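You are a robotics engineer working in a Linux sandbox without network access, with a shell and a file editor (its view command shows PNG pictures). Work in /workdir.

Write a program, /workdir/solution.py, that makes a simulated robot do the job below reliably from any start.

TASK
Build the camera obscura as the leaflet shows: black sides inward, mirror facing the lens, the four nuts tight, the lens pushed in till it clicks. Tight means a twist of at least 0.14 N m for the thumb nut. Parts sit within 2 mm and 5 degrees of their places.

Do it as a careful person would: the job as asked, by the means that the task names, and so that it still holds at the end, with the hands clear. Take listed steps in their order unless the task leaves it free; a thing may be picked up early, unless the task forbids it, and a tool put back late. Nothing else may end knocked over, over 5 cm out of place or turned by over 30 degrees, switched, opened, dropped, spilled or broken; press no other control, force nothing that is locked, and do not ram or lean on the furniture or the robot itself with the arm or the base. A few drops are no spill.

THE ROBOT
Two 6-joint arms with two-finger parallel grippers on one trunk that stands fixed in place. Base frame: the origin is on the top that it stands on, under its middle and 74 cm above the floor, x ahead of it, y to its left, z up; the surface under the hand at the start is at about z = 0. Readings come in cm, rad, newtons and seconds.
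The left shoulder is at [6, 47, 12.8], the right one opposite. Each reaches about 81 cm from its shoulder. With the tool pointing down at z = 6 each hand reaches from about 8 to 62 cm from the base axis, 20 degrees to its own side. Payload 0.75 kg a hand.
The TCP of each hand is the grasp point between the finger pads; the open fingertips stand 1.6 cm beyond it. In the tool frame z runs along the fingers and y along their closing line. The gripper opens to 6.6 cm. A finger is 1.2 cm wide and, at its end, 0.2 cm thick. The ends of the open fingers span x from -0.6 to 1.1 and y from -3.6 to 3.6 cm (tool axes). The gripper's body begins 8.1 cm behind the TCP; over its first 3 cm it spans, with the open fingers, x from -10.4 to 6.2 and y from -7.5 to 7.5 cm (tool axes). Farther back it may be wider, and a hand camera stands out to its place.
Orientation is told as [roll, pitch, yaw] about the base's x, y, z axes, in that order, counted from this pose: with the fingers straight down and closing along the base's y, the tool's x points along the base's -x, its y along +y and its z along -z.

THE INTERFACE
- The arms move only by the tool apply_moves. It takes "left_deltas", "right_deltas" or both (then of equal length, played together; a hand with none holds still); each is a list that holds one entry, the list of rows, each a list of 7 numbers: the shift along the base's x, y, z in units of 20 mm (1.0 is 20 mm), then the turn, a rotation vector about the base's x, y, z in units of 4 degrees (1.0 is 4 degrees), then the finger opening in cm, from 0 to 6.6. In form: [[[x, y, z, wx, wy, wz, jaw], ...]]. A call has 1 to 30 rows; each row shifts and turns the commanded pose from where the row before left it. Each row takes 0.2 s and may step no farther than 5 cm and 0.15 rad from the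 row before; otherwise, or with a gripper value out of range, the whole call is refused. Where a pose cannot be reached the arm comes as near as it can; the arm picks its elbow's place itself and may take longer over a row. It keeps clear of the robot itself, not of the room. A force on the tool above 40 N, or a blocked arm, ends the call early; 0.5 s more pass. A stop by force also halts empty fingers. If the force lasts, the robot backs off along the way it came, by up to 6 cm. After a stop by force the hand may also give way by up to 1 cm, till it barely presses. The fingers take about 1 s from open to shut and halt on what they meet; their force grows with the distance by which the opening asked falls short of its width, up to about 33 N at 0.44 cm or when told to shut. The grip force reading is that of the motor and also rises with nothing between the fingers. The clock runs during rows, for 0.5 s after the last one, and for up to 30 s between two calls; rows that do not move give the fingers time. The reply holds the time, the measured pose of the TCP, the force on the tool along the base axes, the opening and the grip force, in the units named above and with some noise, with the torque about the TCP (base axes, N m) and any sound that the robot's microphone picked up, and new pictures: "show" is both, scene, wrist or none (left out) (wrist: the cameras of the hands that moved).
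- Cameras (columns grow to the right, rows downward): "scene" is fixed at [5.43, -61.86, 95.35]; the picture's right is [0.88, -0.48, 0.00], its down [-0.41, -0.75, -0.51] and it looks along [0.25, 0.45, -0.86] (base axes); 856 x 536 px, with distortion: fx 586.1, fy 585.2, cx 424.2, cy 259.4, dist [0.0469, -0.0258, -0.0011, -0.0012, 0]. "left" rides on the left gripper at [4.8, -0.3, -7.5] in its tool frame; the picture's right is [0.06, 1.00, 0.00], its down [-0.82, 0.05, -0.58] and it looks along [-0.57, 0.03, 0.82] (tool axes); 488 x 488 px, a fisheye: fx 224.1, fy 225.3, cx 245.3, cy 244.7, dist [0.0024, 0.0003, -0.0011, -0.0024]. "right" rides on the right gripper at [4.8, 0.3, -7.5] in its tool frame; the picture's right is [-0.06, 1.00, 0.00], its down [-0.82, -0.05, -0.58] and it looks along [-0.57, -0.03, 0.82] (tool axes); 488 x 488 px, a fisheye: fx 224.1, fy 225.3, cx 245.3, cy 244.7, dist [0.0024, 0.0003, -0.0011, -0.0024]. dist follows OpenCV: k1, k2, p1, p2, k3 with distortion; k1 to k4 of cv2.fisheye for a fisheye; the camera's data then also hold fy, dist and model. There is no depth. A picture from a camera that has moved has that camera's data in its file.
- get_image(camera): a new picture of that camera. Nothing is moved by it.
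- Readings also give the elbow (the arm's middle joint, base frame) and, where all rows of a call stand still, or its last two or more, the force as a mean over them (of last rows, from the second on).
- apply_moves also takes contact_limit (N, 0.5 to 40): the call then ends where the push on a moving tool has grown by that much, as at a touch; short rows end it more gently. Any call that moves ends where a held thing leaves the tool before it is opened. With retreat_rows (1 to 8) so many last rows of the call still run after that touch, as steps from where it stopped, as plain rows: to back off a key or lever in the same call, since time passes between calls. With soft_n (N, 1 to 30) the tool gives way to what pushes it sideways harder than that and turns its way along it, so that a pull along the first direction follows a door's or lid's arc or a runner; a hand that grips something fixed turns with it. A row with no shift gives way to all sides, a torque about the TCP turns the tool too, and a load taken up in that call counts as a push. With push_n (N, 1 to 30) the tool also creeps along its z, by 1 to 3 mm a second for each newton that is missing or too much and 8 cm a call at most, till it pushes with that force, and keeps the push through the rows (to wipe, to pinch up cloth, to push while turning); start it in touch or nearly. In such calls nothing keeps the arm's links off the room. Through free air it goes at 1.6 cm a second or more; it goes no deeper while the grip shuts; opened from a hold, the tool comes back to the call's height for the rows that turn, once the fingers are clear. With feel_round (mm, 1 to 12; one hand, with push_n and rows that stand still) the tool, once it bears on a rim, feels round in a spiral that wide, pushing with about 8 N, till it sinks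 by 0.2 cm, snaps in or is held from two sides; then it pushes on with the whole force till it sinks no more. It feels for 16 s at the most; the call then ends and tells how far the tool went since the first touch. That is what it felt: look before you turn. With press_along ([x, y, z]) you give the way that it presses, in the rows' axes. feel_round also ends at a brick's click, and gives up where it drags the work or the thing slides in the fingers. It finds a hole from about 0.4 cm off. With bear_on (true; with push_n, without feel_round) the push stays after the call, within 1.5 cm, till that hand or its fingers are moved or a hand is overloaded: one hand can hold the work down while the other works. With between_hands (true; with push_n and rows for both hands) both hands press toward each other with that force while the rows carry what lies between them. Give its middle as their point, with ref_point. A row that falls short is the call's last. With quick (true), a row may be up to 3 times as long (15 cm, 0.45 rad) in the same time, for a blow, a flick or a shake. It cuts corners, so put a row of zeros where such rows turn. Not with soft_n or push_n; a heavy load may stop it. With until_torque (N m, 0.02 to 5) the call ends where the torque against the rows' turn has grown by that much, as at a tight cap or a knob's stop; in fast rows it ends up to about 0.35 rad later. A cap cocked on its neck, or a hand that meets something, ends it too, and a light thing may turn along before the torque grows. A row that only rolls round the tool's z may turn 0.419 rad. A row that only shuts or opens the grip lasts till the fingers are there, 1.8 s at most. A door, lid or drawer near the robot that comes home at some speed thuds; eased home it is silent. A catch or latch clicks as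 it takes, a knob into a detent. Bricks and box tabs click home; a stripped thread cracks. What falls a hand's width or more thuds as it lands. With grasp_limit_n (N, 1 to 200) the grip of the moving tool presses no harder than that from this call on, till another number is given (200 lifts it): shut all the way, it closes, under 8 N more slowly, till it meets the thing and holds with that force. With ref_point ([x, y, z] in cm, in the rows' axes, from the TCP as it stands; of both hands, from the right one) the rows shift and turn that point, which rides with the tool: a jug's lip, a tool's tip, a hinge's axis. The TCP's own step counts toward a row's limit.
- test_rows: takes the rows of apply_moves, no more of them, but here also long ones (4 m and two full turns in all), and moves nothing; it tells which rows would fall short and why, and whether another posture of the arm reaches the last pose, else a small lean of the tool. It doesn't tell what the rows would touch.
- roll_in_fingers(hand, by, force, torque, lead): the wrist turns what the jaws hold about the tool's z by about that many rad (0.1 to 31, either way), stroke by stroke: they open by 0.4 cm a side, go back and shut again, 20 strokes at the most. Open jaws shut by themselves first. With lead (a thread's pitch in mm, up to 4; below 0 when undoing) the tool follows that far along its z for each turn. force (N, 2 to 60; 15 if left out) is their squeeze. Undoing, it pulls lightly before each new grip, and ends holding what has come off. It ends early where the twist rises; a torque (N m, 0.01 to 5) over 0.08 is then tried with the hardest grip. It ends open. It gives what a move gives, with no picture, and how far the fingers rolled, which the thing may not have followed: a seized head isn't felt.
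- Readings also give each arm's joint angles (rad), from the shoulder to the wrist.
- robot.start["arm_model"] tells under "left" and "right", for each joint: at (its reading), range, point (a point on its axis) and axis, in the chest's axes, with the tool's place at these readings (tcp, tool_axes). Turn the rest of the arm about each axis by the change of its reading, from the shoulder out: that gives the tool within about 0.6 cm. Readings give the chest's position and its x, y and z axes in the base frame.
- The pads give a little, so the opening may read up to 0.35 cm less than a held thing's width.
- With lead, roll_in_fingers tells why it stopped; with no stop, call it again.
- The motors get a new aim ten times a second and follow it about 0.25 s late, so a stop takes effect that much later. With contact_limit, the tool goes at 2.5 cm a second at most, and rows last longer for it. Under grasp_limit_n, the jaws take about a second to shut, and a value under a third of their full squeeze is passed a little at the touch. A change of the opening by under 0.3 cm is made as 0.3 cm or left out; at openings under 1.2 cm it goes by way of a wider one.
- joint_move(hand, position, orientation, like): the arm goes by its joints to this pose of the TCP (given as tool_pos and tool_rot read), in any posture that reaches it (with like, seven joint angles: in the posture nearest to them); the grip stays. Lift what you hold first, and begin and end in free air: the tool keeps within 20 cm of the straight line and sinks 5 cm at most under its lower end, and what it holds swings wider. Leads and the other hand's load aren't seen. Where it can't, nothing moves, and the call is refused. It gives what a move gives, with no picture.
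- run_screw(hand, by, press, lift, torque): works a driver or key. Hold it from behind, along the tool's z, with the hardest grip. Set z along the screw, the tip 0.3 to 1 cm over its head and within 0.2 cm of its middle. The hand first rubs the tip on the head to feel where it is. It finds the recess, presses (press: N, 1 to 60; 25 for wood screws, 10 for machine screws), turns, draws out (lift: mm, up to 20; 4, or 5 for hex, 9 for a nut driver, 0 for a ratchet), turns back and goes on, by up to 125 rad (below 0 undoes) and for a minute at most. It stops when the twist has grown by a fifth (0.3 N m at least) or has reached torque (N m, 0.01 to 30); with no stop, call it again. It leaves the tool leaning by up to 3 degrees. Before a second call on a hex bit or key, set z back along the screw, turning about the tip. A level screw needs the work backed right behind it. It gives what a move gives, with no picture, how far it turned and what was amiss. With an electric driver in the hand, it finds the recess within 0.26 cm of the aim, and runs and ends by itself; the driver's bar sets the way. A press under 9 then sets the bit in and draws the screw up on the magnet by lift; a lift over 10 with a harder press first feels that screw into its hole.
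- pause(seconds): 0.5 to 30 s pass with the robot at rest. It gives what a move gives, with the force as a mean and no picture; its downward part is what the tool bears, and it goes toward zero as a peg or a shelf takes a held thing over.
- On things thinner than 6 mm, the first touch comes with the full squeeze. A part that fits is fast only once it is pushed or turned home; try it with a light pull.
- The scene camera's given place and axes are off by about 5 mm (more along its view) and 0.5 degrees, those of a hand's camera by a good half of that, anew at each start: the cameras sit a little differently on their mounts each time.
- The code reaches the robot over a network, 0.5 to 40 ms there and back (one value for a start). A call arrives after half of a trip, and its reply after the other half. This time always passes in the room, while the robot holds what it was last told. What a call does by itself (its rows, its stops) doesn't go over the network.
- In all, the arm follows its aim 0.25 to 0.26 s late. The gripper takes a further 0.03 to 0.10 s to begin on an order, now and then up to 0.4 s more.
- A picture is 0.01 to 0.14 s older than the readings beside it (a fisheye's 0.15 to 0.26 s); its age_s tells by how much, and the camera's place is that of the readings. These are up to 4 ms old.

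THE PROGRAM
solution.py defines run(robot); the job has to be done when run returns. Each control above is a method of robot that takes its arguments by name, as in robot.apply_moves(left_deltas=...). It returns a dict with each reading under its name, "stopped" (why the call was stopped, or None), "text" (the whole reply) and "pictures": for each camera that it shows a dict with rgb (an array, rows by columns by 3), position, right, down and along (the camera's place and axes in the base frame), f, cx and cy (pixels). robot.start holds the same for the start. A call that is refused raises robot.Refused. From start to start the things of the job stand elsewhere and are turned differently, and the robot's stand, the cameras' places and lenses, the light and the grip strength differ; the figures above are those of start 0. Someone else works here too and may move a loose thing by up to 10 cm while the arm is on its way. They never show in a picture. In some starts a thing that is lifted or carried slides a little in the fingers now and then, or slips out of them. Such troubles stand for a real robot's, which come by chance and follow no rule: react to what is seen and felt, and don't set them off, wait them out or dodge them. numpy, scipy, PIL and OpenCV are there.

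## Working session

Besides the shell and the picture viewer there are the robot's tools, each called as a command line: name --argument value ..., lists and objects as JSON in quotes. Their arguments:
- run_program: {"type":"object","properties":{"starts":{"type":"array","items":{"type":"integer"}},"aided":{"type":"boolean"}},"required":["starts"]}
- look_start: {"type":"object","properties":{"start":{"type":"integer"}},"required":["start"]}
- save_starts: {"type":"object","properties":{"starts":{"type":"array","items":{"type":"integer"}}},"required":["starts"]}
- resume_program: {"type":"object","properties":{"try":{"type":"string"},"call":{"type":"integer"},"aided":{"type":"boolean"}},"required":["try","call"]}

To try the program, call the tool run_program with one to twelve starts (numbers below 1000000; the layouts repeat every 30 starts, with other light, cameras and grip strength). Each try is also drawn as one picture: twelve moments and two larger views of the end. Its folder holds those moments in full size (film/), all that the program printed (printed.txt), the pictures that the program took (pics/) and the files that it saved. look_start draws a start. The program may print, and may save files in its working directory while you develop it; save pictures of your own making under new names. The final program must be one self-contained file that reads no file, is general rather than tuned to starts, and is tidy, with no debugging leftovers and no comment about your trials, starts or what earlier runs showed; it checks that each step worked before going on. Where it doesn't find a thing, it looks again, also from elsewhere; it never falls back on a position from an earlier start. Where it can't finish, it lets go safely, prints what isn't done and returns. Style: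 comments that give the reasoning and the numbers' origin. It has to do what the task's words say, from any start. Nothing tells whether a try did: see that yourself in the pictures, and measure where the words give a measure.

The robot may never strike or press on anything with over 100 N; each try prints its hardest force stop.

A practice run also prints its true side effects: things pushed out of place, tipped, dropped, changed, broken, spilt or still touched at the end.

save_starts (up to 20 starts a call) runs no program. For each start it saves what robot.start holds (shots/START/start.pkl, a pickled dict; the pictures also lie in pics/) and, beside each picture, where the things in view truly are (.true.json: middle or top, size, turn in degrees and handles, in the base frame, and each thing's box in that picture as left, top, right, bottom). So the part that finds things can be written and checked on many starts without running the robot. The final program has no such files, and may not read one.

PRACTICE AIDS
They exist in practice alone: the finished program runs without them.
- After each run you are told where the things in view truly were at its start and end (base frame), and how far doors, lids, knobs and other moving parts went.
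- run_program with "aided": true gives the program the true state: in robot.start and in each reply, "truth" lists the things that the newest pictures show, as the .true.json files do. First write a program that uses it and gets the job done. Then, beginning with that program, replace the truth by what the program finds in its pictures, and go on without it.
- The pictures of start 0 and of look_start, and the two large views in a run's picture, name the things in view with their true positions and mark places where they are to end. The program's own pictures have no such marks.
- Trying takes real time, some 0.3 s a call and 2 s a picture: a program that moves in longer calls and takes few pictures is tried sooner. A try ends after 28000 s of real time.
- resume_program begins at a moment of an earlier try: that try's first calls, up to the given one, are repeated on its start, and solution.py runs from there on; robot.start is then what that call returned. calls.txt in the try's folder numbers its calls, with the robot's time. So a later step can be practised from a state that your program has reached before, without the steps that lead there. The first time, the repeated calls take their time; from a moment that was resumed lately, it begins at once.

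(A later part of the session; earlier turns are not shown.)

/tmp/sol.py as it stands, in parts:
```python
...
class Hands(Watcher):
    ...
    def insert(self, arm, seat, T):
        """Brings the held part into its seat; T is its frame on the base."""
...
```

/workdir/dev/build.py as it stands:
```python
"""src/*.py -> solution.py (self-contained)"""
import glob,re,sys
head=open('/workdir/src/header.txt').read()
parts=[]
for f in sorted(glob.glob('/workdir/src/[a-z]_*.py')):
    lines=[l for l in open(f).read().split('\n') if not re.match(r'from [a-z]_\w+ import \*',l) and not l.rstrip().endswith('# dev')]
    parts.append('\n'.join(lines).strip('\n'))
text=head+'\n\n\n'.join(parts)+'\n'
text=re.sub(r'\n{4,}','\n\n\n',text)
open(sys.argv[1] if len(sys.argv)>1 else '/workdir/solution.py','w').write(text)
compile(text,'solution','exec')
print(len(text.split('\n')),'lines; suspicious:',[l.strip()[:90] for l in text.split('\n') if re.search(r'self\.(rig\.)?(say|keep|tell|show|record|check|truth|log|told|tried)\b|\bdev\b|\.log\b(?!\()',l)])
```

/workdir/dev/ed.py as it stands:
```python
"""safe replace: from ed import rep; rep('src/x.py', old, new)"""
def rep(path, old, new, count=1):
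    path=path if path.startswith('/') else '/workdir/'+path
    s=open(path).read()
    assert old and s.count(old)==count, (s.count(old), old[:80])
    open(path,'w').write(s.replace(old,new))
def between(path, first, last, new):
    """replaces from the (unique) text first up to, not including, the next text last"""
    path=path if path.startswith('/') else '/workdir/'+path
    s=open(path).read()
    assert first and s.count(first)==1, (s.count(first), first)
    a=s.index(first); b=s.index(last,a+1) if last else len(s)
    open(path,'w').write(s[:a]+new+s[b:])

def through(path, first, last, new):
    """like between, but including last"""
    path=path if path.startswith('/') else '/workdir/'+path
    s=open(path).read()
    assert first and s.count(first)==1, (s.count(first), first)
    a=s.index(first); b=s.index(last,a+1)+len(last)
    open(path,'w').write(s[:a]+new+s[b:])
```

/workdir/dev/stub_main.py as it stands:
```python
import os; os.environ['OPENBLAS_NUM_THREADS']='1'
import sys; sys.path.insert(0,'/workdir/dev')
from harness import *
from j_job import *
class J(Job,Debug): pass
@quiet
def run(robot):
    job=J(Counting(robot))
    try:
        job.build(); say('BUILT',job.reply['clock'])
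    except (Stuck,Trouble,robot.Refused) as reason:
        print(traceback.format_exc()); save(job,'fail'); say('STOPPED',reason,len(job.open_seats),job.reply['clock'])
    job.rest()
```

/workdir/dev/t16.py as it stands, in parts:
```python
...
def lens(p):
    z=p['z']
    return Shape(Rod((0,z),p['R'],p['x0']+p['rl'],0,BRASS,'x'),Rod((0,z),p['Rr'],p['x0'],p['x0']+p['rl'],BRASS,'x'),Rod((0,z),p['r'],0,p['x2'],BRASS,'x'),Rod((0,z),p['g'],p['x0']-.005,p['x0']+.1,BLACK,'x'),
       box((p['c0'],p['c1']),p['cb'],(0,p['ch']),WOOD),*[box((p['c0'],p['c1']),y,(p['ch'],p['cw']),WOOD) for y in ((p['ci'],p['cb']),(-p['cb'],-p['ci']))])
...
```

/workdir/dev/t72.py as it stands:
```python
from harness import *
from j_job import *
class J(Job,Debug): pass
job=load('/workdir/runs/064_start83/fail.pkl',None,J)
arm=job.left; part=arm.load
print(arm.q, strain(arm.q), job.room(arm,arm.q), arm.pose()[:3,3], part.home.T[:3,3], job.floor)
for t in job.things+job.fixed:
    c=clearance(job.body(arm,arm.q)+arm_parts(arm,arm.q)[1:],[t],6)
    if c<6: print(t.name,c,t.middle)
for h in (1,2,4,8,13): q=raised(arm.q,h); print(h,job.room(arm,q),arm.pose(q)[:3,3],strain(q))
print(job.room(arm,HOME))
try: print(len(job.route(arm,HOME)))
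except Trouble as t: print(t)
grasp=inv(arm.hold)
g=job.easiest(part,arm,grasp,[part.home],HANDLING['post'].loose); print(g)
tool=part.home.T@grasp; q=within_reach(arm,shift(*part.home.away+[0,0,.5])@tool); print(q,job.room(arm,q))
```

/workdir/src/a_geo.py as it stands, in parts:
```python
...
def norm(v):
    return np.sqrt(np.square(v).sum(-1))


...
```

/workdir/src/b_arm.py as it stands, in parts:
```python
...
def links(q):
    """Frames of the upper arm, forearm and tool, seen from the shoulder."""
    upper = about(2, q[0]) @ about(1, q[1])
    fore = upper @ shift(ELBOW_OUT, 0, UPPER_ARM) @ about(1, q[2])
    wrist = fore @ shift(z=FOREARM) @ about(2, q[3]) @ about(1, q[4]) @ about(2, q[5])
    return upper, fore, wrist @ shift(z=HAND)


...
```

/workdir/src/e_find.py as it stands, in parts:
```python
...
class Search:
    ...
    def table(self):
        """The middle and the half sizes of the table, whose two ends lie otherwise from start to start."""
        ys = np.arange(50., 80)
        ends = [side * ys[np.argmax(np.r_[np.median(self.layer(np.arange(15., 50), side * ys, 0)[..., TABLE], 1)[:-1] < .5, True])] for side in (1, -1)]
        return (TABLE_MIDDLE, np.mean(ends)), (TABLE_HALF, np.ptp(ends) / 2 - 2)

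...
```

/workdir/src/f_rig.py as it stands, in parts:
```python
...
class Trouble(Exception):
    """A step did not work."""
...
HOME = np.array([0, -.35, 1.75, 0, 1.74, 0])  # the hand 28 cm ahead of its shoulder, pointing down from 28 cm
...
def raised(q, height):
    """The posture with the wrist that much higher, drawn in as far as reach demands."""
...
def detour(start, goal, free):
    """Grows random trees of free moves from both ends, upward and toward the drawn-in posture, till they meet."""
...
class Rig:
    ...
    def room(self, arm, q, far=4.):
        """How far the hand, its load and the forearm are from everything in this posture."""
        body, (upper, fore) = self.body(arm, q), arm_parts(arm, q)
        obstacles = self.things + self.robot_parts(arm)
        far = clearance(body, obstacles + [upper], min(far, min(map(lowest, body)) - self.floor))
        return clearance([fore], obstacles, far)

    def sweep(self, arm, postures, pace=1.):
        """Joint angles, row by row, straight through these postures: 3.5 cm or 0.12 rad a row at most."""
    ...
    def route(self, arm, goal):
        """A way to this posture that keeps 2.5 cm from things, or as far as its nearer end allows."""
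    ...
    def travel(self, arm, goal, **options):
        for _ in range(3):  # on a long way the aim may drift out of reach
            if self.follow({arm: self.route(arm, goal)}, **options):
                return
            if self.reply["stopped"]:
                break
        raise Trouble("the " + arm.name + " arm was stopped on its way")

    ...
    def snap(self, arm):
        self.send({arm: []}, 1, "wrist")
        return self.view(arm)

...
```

```bash
cd /workdir/dev; cat > p73.py <<'E'
from ed import *
F='/workdir/src/f_rig.py'
between(F,'''    def route(self, arm, goal):''','''    def travel(''','''    def route(self, arm, goal):
        """A way to this posture that keeps 2.5 cm from things. From an end with less room it has to gain 1.5 mm a cm,
        or, where the end lies in a lane between things, at least not lose any."""
        start = arm.q
        ends = [(links(q)[2][:3, 3], self.room(arm, q, 2.5)) for q in (start, goal)]

        def clear(q):
            need = min(2.5, *[room - .15 + gain * norm(links(q)[2][:3, 3] - place) for place, room in ends])
            return self.room(arm, q, need) >= need

        def free(way):
            path = self.sweep(arm, way)
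            return all(clear(q) for q in path[::2]) and all(clear(q) for q in path[1::2])

        ways = [[start, goal], *[[start, raised(start, h), raised(goal, h), goal] for h in (4, 8, 13, 19)]]
        for gain in (.15, .03):
            if way := next(filter(free, ways), None) or detour(start, goal, free):
                return self.sweep(arm, way, .8 if arm.load else 1)
        raise Trouble("no clear way for the " + arm.name + " arm")

''')
E
python p73.py; cat >> t72.py <<'E'
t0=time.process_time()
path=job.route(arm,HOME); print(time.process_time()-t0,[round(job.room(arm,q),1) for q in path])
E
python t72.py 2>&1 | tail -5; cat /tmp/t37.txt | grep -v "^   site" | cut -c1-250
```

```text
4.0
28
(inf, None)
[-0.19  1.15  0.52 -0.99  1.33  1.53] 1.2805209564236801
1.333798764 [np.float64(1.2), np.float64(1.3), np.float64(1.5), np.float64(1.5), np.float64(2.4), np.float64(3.3), np.float64(4.0), 4.0, 4.0, 4.0, 4.0, 4.0, 4.0, 4.0, 4.0, 4.0, 4.0, 4.0, 4.0, 4.0, 4.0, 4.0, 4.0, 4.0, 4.0, 4.0, 4.0, 4.0]
0 (25 -8 -3) 12s 
     mi:r0/0/75 po:l0/15/58 po:r1/15/88 po:l2/15/52 po:l2/30/58 si:l0/0/57 si:r4/30/63 en:l1/15/54 le:l0/15/58 to:r0/0/72 nu:r1/0/71 nu:r1/0/65 nu:r1/0/88 nu:l1/0/56 sc:r2/15/60 ho:r0/0/66 LE:r7/41/114 hold 3
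1 (26 -12 -77) 15s (no crock)
     mi:r0/0/95 po:r0/0/97 po:l2/15/54 po:l2/15/48 po:l* po:r0/15/67 si:r1/15/79 si:r2/30/83 en:l2/30/58 le:l2/30/58 to:r0/0/76 nu:r1/0/100 nu:r1/0/82 nu:r1/0/81 nu:r* nu:r1/0/61 sc:r1/0/86 ho:r1/15/64 LE:r4/60/53 hold 3
2 (31 -1 -164) 12s 
     clear nut mi:r* mi:r0/0/69 po:l0/0/63 po:l0/0/83 po:l1/15/63 po:l2/30/54 si:l0/0/71 si:l0/15/61 en:l1/15/54 le:l0/0/70 to:r1/15/55 nu:r1/0/68 nu:l1/0/86 nu:l1/0/66 nu:l* nu:r1/0/77 sc:r2/0/57 ho:r1/15/69 LE:r* LE:l4/45/104 hold 3
```

```bash
cd /workdir; cat src/header.txt; cat src/a_geo.py | head -30; cat src/g_survey.py; sed -n 1,200p dev/harness.py | cut -c1-200
```

```text
"""Builds the camera obscura."""
import collections
import copy
import functools
import itertools

import cv2
import numpy as np
from scipy.sparse import csr_matrix
from scipy.sparse.csgraph import dijkstra
from scipy.spatial.transform import Rotation

# ---------------------------------------------------------------- frames (cm, rad)

EYE = np.eye(4)
DEG = np.pi / 180


def frame(place=(0, 0, 0), axes=EYE[:3, :3]):
    T = EYE.copy()
    T[:3, :3], T[:3, 3] = axes, place
    return T


def turn(vector):
    return cv2.Rodrigues(np.array(vector, float))[0]


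def twist(six):
    """A shift and a rotation vector as a frame."""
    return frame(six[:3], turn(six[3:]))
from f_rig import *

# ---------------------------------------------------------------- the survey

# Where the left hand looks from at first (the right one mirrors it): x, y, z, then yaw and two leans in degrees.
# All lie above the parts and short of the leaflet. The turns vary widely so that each joint's error shows.
SWEEP = [(4, 22, 24, -20, 0, 0), (17, 11, 24, -110, 0, 10), (26, -1, 24, -60, -20, 0), (35, 5, 24, 20, -10, 18),
         (33, 14, 21, -120, 10, -15), (41, 25, 24, -80, 0, -15), (28, 26, 27, -20, -10, 10), (16, 24, 24, 30, 5, -10),
         (24, 35, 24, -15, -5, 0), (36, 41, 23, -60, -10, -10), (31, 54, 25, 30, 10, 5)]
FAR = [(55, 27), (52, 52)]  # looked at once the leaflet's place is known


class Surveyor(Rig):
    def sweep_views(self, extra):
        """One hand sweeps outward while the other sweeps inward."""
        def posture(arm, x, y, z, yaw, pitch, roll):
            return arm.angles(flat(x, arm.side * y, arm.side * (yaw + extra) * DEG, z) @ DOWN @ about(1, pitch * DEG) @ about(0, arm.side * roll * DEG))

        self.park(self.right)
        views = []
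        for places in zip(SWEEP, SWEEP[::-1]):
            self.follow({arm: self.sweep(arm, [arm.q, posture(arm, *place)]) for arm, place in zip(self.arms, places)}, still=2, show="wrist")
            views += [self.view(arm) for arm in self.arms]
        return views

    def find_base(self):
        """Finds the base and the leaflet, and with the base a first calibration of the arms. Gives all views taken."""
        def sight(views):
            return {view: seen for view in views for seen in [sight_base(view)] if seen is not None}

        for extra in (0, 35):
            views = self.sweep_views(extra)
            for arm in self.arms:
                centre_camera(arm, [view for view in views if view.arm is arm])
            sightings = sight(views)
            if sightings:
                break
        else:
            raise Stuck("the base is nowhere to be seen")
        self.base = calibrate(views, sightings)
        self.things = [self.base, *self.find_furnishings(views)]
        for arm in (self.right, self.left):
            self.park(self.other(arm))
            for roll in np.array([130, 60, -60, -130, 0]) * DEG * np.sign(arm.q[5]):
                if sum(view.arm is arm for view in sightings) < 6:
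                    more = self.look_at(arm, at(self.base.T, (0, 0, 2)), 28, roll)
                    views += more
                    sightings.update(sight(more))
            for x, y in FAR:
                views += self.look_at(arm, np.array([x, arm.side * y, 0]), 30)
        self.base = calibrate(views, sightings)
        self.things = [self.base, *self.find_furnishings(views)]
        return views

    def find_furnishings(self, views):
        """The leaflet, and the table's corner with the crock."""
        search = Search(views, [self.base])
        (_, middle), (_, half) = search.table
        return Thing(LEAFLET, search.guesses(PRINT, (53, 0), (18, 40), 1)[0][1], "leaflet"), Thing(CORNER, shift(y=middle + half + 2), "crock")

    def parts(self, name=None):
        return [thing for thing in self.things if isinstance(thing, Part) and name in (None, thing.name)]

    def missing(self, names):
        return [KINDS[name] for name in names for _ in range(KINDS[name].count - len(self.parts(name)))]

    def seek(self, views, calibrate=False):
        """Finds the parts that are missing. What the views leave unexplained is looked at again, from nearer and from other
        sides, and after each round of looks a poorer likeness will do."""
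        lacking, looks, visited, self.floor = None, 0, [], ROD_TOP
        while lacking != []:
            search = Search(views, self.things)
            tipped = not calibrate or lacking is not None
            found = [part for family in FAMILIES for part in search.find(self.missing(family), tipped, .55 - .05 * looks)]
            self.things = search.known
            lacking = self.missing(KINDS)
            if calibrate:
                loose = {part: part.kind.play for part in self.parts()}
                adjust(views, loose, [thing for thing in self.things if thing not in loose], (4, 3, 2, 1.5), calibrate=True)
            print("seek", looks, len(views), "missing", [kind.name[:6] for kind in lacking], [(p.name, p.middle.round(), p.marks) for p in found if looks])  # dev
            if lacking and not found:  # otherwise the better calibration may be enough
                if looks == 4:
                    raise Stuck("not found: " + ", ".join(kind.name for kind in lacking))
                looks += 1
                for point in search.riddles(lacking, self.fixed, visited):
                    views = views + self.look_round(point, 22, np.array([-90, 10]) + 40 * looks)
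                    visited.append(point)
        self.floor = 0

    def look_round(self, point, distance, rolls):
        """Views of that point from the nearer hand."""
        arm = self.left if point[1] > 0 else self.right
        self.park(self.other(arm))
        return [view for roll in rolls for view in self.look_at(arm, point, distance, roll * DEG)]
"""Development only: runs the steps, counts calls, pickles the state after each step."""
import sys,os,time,pickle,traceback,glob
sys.path.insert(0,'/workdir/src'); sys.setrecursionlimit(10000)
import numpy as np
np.set_printoptions(precision=2,suppress=True,linewidth=200)
class Counting:
    def __init__(s,robot,n=0): s.r=robot; s.n=n; s.start=robot.start; s.Refused=robot.Refused; s.log=[]
    def __getattr__(s,k):
        f=getattr(s.r,k)
        def g(**a):
            r=f(**a); s.n+=1
            return r
        return g
def save(job,name):
    r=job.robot; d=dict(job.__dict__,robot=None,views=None,judged=None)
    pickle.dump((r.n,d),open(f'{name}.pkl','wb'))
    print(f'[{name}] call {r.n} t={job.reply["clock"]:.0f} cpu={time.process_time():.0f}',flush=True)
def load(path,robot=None,cls=None):
    n,job=pickle.load(open(path,'rb'))
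    if cls: d=job if isinstance(job,dict) else job.__dict__; job=cls.__new__(cls); job.__dict__.update(d)
    if robot: job.robot=Counting(robot,n)
    import e_find
    for t in job.things+[a.load for a in job.arms if a.load]:
        if t.name in e_find.KINDS: t.shape=t.kind.shape
    return job
def start_no(): return int(os.getcwd().split('start')[-1].split('_')[0])
import copyreg,e_find
def _kind(name,n=0): return ([e_find.KINDS[name]]+e_find.TIPPED[name])[n]
copyreg.pickle(e_find.Kind,lambda k:(_kind,(k.name,([e_find.KINDS[k.name]]+e_find.TIPPED[k.name]).index(k))))
def _shape(name):
    import c_shapes; return getattr(c_shapes,name)
_NAMES={id(v):k for k,v in vars(e_find).items() if isinstance(v,e_find.Shape)}
copyreg.pickle(e_find.Shape,lambda s:(_shape,(_NAMES[id(s)],)) if id(s) in _NAMES else (e_find.Shape,tuple(s.solids)))
class Debug:
    """mixed into the job while developing"""
    def record(s,tag,views,**more):
        d=dict(s.__dict__,robot=None,views=None,judged=None,reply=dict(s.reply,pictures=None))
        pickle.dump((d,views,more),open(f'rec_{s.robot.n:04d}_{tag}.pkl','wb'))
    def truth(s,name,near):
        t=s.reply.get('truth') or []
        t=t['things'] if isinstance(t,dict) else t
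        c=[x for x in t if name.split()[-1] in x['name']]
        return min(c,key=lambda x:np.linalg.norm(np.array(x['centre'])-near)) if c else None
    def check(s,part,T,size,off):
        t=s.truth(part.name,part.middle); b=s.truth('base',s.base.middle); tz='?'
        if t: tz='%.1f t%s'%(t['centre'][2]-(T[2,3]+part.shape.middle[2]),t['tilt'])
        say(' ?%.2f'%size,(off[:3]*10).round().astype(int),(off[3:]*57.3).round().astype(int),tz)
    def keep(s,name): save(s,name)
    def say(s,*a): say(*a,'#%d'%s.robot.n)
    def tell(s,tag,arm,tool=None,point=None):
        from a_geo import offset,DEG,at,inv,frame
        r=s.reply; m=''
        if tool is not None:
            p=arm.hold[:3,3] if arm.load else (0,0,1)
            B=s.base.T[:3,:3] if arm.load else np.eye(3)
            m='off mm %s deg %s'%(np.round((at(arm.pose(),p)-at(tool,p))@B*10,1),np.round(offset(tool,arm.pose())[3:]@B/DEG,1))
        print(f'   {s.robot.n:3d} {tag} {m} Fz {r[arm.name+"_wrist_force"][2]} gap {arm.gap}',flush=True)
    def show(s,tag,views,things,six=None):
        import dv,u,cv2
        from a_geo import DEG
        print(f'   {s.robot.n:3d} {tag}','' if six is None else 'mm %s deg %s'%(np.round(six[:3]*10,1),np.round(six[3:]/DEG,1)),flush=True)
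        for view in views:
            others=[t for t in s.things+[a.load for a in s.arms] if t and t not in things]
            im=dv.overlay(view,things,others,size=390); cv2.putText(im,f'{s.robot.n} {tag}',(3,14),0,.5,(255,0,255),1)
            k=len(glob.glob('dbg_*.png')); u.save(f'dbg_{k:03d}_{s.robot.n}.png',im)

def quiet(f):
    """prints go to log.txt; only say() reaches the tool's reply"""
    def run(robot):
        import cv2; cv2.setNumThreads(1)
        out=sys.stdout; sys.stdout=open('log.txt','w',buffering=1)
        try: f(robot)
        except Exception as e:
            print(traceback.format_exc()); print(traceback.format_exc()[-200:],file=out)
            tb=e.__traceback__; job=None
            while tb:
                x=tb.tb_frame.f_locals.get('self'); job=x if 'arms' in getattr(x,'__dict__',()) else job; tb=tb.tb_next
            if job: save(job,'fail')
        finally:
            sys.stdout=out
            print('\n'.join(SAID)[-200:])
    return run
SAID=[]
def say(*a): t=' '.join(map(str,a)); SAID.append(t); print(t)

def load_rec(path,robot=None,cls=None):
    """job, views from a record"""
    path=glob.glob('/workdir/runs/'+path)[0]
    d,views,more=pickle.load(open(path,'rb'))
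    job=cls.__new__(cls); job.__dict__.update(d); job.more=more
    n=int(path.split('rec_')[-1].split('_')[0])
    if robot: job.robot=Counting(robot,n)
    else: job.robot=type('R',(),dict(n=n))()
    return job,views
def seat_of(job,arm):
    from h_plan import STEPS; from a_geo import norm,offset
    T=arm.pose()@arm.hold
    return min(((s,F) for st in STEPS for s in st if s.name==arm.load.name for F in s.frames),key=lambda p:norm(offset(job.base.T@p[1],T)*[1,1,0,3,3,3]))
def _tried(s,text,best): print(text,' '.join(s.told))
Debug.tried=_tried
```

```bash
cd /workdir; cat > src/header.txt <<'E'
"""Builds the camera obscura in the leaflet's order: mirror block, posts, panels, lens board, top plate, nuts, screen, hood, lens.

1. Both hand cameras sweep the table. Each part is found by laying the edges of its model on the pictures, and the same
   fit measures by how much the arms' readings err.
2. The base is slid to where the arms reach all of its seats steadily.
3. Each part is looked at again on the way to it, taken, put down once more if it needs another grasp or hand, and felt
   into its seat while the other hand looks on.
4. A part counts as fitted once it is seen in its seat, a nut once its twist is measured, the lens once it is heard to snap.
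   A part that has been moved or dropped is sought anew.

Lengths are in cm and angles in rad. The parts' sizes and the joints' friction and stiffness are measured values.
"""
E
sleep 150; cat /tmp/t37.txt | grep -v "^   site" | cut -c1-250 | sed 's/nu:[lr][0-9]*\/0\/[0-9]* //g'
```

```text
0 (25 -8 -3) 12s 
     mi:r0/0/75 po:l0/15/58 po:r1/15/88 po:l2/15/52 po:l2/30/58 si:l0/0/57 si:r4/30/63 en:l1/15/54 le:l0/15/58 to:r0/0/72 sc:r2/15/60 ho:r0/0/66 LE:r7/41/114 hold 3
1 (26 -12 -77) 15s (no crock)
     mi:r0/0/95 po:r0/0/97 po:l2/15/54 po:l2/15/48 po:l* po:r0/15/67 si:r1/15/79 si:r2/30/83 en:l2/30/58 le:l2/30/58 to:r0/0/76 nu:r* sc:r1/0/86 ho:r1/15/64 LE:r4/60/53 hold 3
2 (31 -1 -164) 12s 
     clear nut mi:r* mi:r0/0/69 po:l0/0/63 po:l0/0/83 po:l1/15/63 po:l2/30/54 si:l0/0/71 si:l0/15/61 en:l1/15/54 le:l0/0/70 to:r1/15/55 nu:l* sc:r2/0/57 ho:r1/15/69 LE:r* LE:l4/45/104 hold 3
3 (19 -2 -87) 20s (no crock)
     mi:r1/15/60 po:l0/0/57 po:l1/0/55 po:l1/15/90 po:l2/30/62 si:l0/0/73 si:l1/15/59 en:l1/15/59 le:l1/0/68 to:r0/15/65 nu:r* sc:r2/15/69 ho:r0/15/64 LE:r* LE:l6/41/118 hold 3
4 (25 15 -135) 13s (no crock)
     clear top  mi:r0/0/56 po:l0/0/93 po:l0/0/74 po:l0/0/69 po:l1/15/57 si:l0/0/64 si:l0/0/83 en:l0/0/59 le:l0/15/69 to:l0/0/81 nu:r* sc:r2/15/61 ho:r1/15/58 LE:r* LE:l3/45/111 hold 3
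5 (30 14 -87) 17s 
     mi:r* mi:l0/15/95 po:l0/0/66 po:l0/15/76 po:l1/15/64 po:l* po:l* po:l0/0/98 si:l0/0/84 si:l0/0/72 en:l0/0/60 le:l0/0/89 to:l1/15/86 nu:r* sc:r* sc:l2/15/64 ho:r* ho:l0/0/79 LE:r* LE:l3/52/118 hold 3
6 (20 22 61) 14s 
     clear top  mi:r3/30/60 po:l0/0/64 po:l0/0/103 po:l0/0/98 po:l1/0/64 si:l0/0/83 si:l2/0/88 en:l0/0/101 le:l0/0/63 to:r1/15/51 sc:r3/30/53 ho:r2/30/56 LE:r5/30/102 hold 3
7 (30 -13 -16) 10s 
     clear nut mi:r* mi:r0/0/73 po:l0/0/55 po:l0/15/57 po:r1/0/91 po:r1/30/73 si:r0/15/63 si:l1/15/55 en:l1/15/57 le:l1/30/58 to:r0/0/78 sc:r1/0/67 ho:r0/0/71 LE:r3/47/117 hold 3
8 (22 -7 -89) 9s (no crock)
     clear nut clear nut mi:r0/0/75 po:r0/0/67 po:l0/0/53 po:l1/15/57 po:r3/30/106 si:l0/0/56 si:r0/15/71 en:l1/15/55 le:l0/15/56 to:r0/0/74 sc:r1/0/68 ho:r0/0/68 LE:r6/41/118 hold 3
9 (35 -13 -13) 11s (no crock)
     clear nut mi:r0/0/91 po:r0/15/101 po:r2/30/82 po:l2/15/51 po:l2/30/67 si:r0/0/83 si:r2/30/83 en:l2/30/55 le:l3/30/53 to:r0/0/69 nu:l* sc:r3/30/63 ho:r0/0/71 LE:r5/64/57 hold 3
10 (37 -1 -97) 10s (no crock)
     clear nut clear nut mi:r0/0/54 po:l0/0/88 po:l0/0/57 po:l0/0/69 po:r1/30/91 si:l0/0/75 si:l0/0/55 en:l1/15/58 le:l2/30/52 to:r0/15/57 nu:l* sc:r3/15/65 ho:r0/15/56 LE:r* LE:l3/45/113 hold 3
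11 (26 4 -9) 12s 
     mi:r0/0/54 po:l0/0/69 po:l0/0/55 po:l0/15/78 po:r1/15/58 si:l0/0/74 si:l0/0/54 en:l1/15/56 le:l4/30/53 to:r0/15/57 nu:r* sc:r2/15/64 ho:r1/15/56 LE:r* LE:l3/45/114 hold 3
12 (25 -6 -78) 16s (no crock)
     clear nut mi:r0/0/83 po:l0/0/57 po:r0/15/97 po:l1/15/63 po:l* po:r0/15/71 si:l0/0/56 si:r3/30/53 en:l1/15/53 le:l1/15/57 to:r0/0/60 sc:r2/15/82 ho:r0/0/62 LE:r6/64/50 hold 3
13 (16 -11 -7) 10s 
     clear nut mi:r2/0/86 po:r1/0/82 po:l1/15/65 po:l2/15/52 po:l4/30/59 si:r1/15/64 si:r1/15/85 en:l2/30/56 le:l1/15/52 to:r0/15/70 sc:r1/0/78 ho:r0/0/75 LE:r7/69/112 hold 3
14 (33 10 -81) 21s (no crock)
     clear scre mi:r0/0/57 po:l0/0/77 po:l0/0/90 po:l0/15/61 po:l2/15/50 si:l0/0/60 si:l0/0/75 en:l1/15/53 le:l14/45/104 to:r1/15/54 nu:r* nu:l* sc:l1/0/66 ho:r1/15/53 LE:r* LE:l3/47/119 hold 3
15 (38 -11 -85) 15s (no crock)
     clear nut mi:r2/30/66 po:l0/0/73 po:r0/15/67 po:l1/15/61 po:l1/15/60 si:l0/0/65 si:l2/30/54 en:l2/15/56 le:l0/0/56 to:r0/15/65 nu:r* sc:r2/15/64 ho:r0/15/63 LE:r* LE:l8/41/106 hold 3
16 (34 -3 -88) 21s 
     clear nut clear nut mi:r* mi:r0/0/54 po:l0/0/57 po:l0/0/78 po:l1/15/55 po:l3/30/47 si:l0/0/63 si:l1/15/55 en:l2/30/58 le:l0/0/65 to:r1/30/60 nu:l* sc:r2/15/61 ho:r1/15/52 LE:r* LE:l3/45/106 hold 3
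17 (32 -8 -92) 13s 
     clear nut mi:r0/0/59 po:l0/0/85 po:l0/0/68 po:r0/15/80 po:l0/15/60 si:l0/0/71 si:l0/15/67 en:l1/15/51 le:l0/0/74 to:r0/15/57 nu:r* sc:r2/15/67 ho:r0/15/59 LE:r* LE:l3/45/116 hold 3
18 (20 9 0) 12s (no crock)
     clear top  mi:r0/0/53 po:l0/0/88 po:l0/0/71 po:l0/0/56 po:l2/30/60 si:l0/0/76 si:l0/0/57 en:l1/15/58 le:l3/30/55 to:r1/15/55 nu:r* sc:r2/15/63 ho:r1/15/55 LE:r* LE:l3/45/116 hold 3
19 (33 -1 -98) 14s (no crock)
     clear nut mi:r2/0/54 po:l0/0/58 po:r0/15/67 po:l1/0/70 po:l2/30/64 si:l0/0/56 si:l1/15/52 en:l4/30/43 le:l0/15/75 to:r1/30/62 nu:l* sc:r2/15/61 ho:r1/15/55 LE:r* LE:l3/45/113 hold 3
20 (34 -8 -84) 21s (no crock)
     clear nut mi:r0/0/65 po:r0/0/66 po:l0/15/91 po:l1/0/59 po:l1/15/60 si:l0/0/67 si:l1/15/57 en:l2/15/54 le:l0/0/66 to:r0/15/62 nu:l* sc:r2/0/55 ho:r0/0/61 LE:r* LE:l5/41/121 hold 3
21 (17 3 94) 13s (no crock)
     clear top  mi:r1/0/52 po:l0/0/61 po:l0/15/67 po:l1/0/78 po:l1/30/58 si:l0/0/70 si:l0/15/60 en:l0/0/73 le:l1/15/53 to:r0/0/63 nu:r* sc:r2/15/66 ho:l1/15/68 LE:r4/45/125 hold 3
22 (16 1 0) 24s 
     clear top  clear nut clear nut mi:r1/15/62 po:l0/0/81 po:l1/15/56 po:l1/0/65 po:l1/15/59 si:l0/0/78 si:l0/15/56 en:l0/0/69 le:l0/15/72 to:r0/15/64 sc:r2/15/54 ho:r0/15/59 LE:r8/33/110 hold 3
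23 (25 -13 -177) 16s 
     mi:r2/0/75 po:r0/0/78 po:l1/15/65 po:l1/15/56 po:l* po:l0/0/60 si:l0/0/63 si:l0/15/59 en:l2/30/55 le:l0/0/67 to:r0/15/62 nu:l* sc:r1/0/64 ho:r0/0/56 LE:r* LE:l4/45/110 hold 3
24 (17 -9 -102) 11s (no crock)
     mi:r0/0/99 po:r0/0/97 po:l0/0/55 po:l0/15/59 po:r1/15/94 si:r1/15/63 si:l1/15/51 en:r5/45/94 le:l2/15/54 to:r0/0/72 nu:r* sc:r2/0/89 ho:r0/0/80 LE:r* LE:l3/45/110 hold 3
25 (31 -0 -88) 11s (no crock)
     clear nut clear nut mi:r0/0/59 po:l0/0/80 po:l0/0/60 po:l1/15/55 po:l3/30/50 si:l0/0/64 si:l0/15/59 en:l2/30/58 le:l1/30/91 to:r1/30/65 nu:r* sc:r2/15/65 ho:r1/15/57 LE:r* LE:l4/45/109 hold 3
```

```bash
cd /workdir; sleep 20; cat /tmp/t37.txt | grep -v "^   site" | cut -c1-250 | sed 's/nu:[lr][0-9]*\/0\/[0-9]* //g' | tail -8; python - <<'E'
import sys; sys.path.insert(0,'/workdir/dev')
from ed import *
rep('/workdir/dev/harness.py','''            r=f(**a); s.n+=1
''','''            if s.n>1450: raise RuntimeError('too many calls')
            r=f(**a); s.n+=1
''')
E
cp dev/stub_main.py solution.py; rm -rf backup/src_0600; cp -r src backup/src_0600; python dev/build.py /tmp/sol.py
```

```text
23 (25 -13 -177) 16s 
     mi:r2/0/75 po:r0/0/78 po:l1/15/65 po:l1/15/56 po:l* po:l0/0/60 si:l0/0/63 si:l0/15/59 en:l2/30/55 le:l0/0/67 to:r0/15/62 nu:l* sc:r1/0/64 ho:r0/0/56 LE:r* LE:l4/45/110 hold 3
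24 (17 -9 -102) 11s (no crock)
     mi:r0/0/99 po:r0/0/97 po:l0/0/55 po:l0/15/59 po:r1/15/94 si:r1/15/63 si:l1/15/51 en:r5/45/94 le:l2/15/54 to:r0/0/72 nu:r* sc:r2/0/89 ho:r0/0/80 LE:r* LE:l3/45/110 hold 3
25 (31 -0 -88) 11s (no crock)
     clear nut clear nut mi:r0/0/59 po:l0/0/80 po:l0/0/60 po:l1/15/55 po:l3/30/50 si:l0/0/64 si:l0/15/59 en:l2/30/58 le:l1/30/91 to:r1/30/65 nu:r* sc:r2/15/65 ho:r1/15/57 LE:r* LE:l4/45/109 hold 3
26 (37 -4 -82) 39s (no crock)
     clear post mi:r1/15/55 po:l0/0/75 po:l1/0/56 po:l1/30/60 po:l* po:r0/15/74 si:l0/0/59 si:l1/15/53 en:l2/30/51 le:l0/15/76 to:r0/15/59 nu:r* sc:r2/0/62 ho:r1/15/70 LE:r* LE:l3/60/83 hold 3
2619 lines; suspicious: []
```

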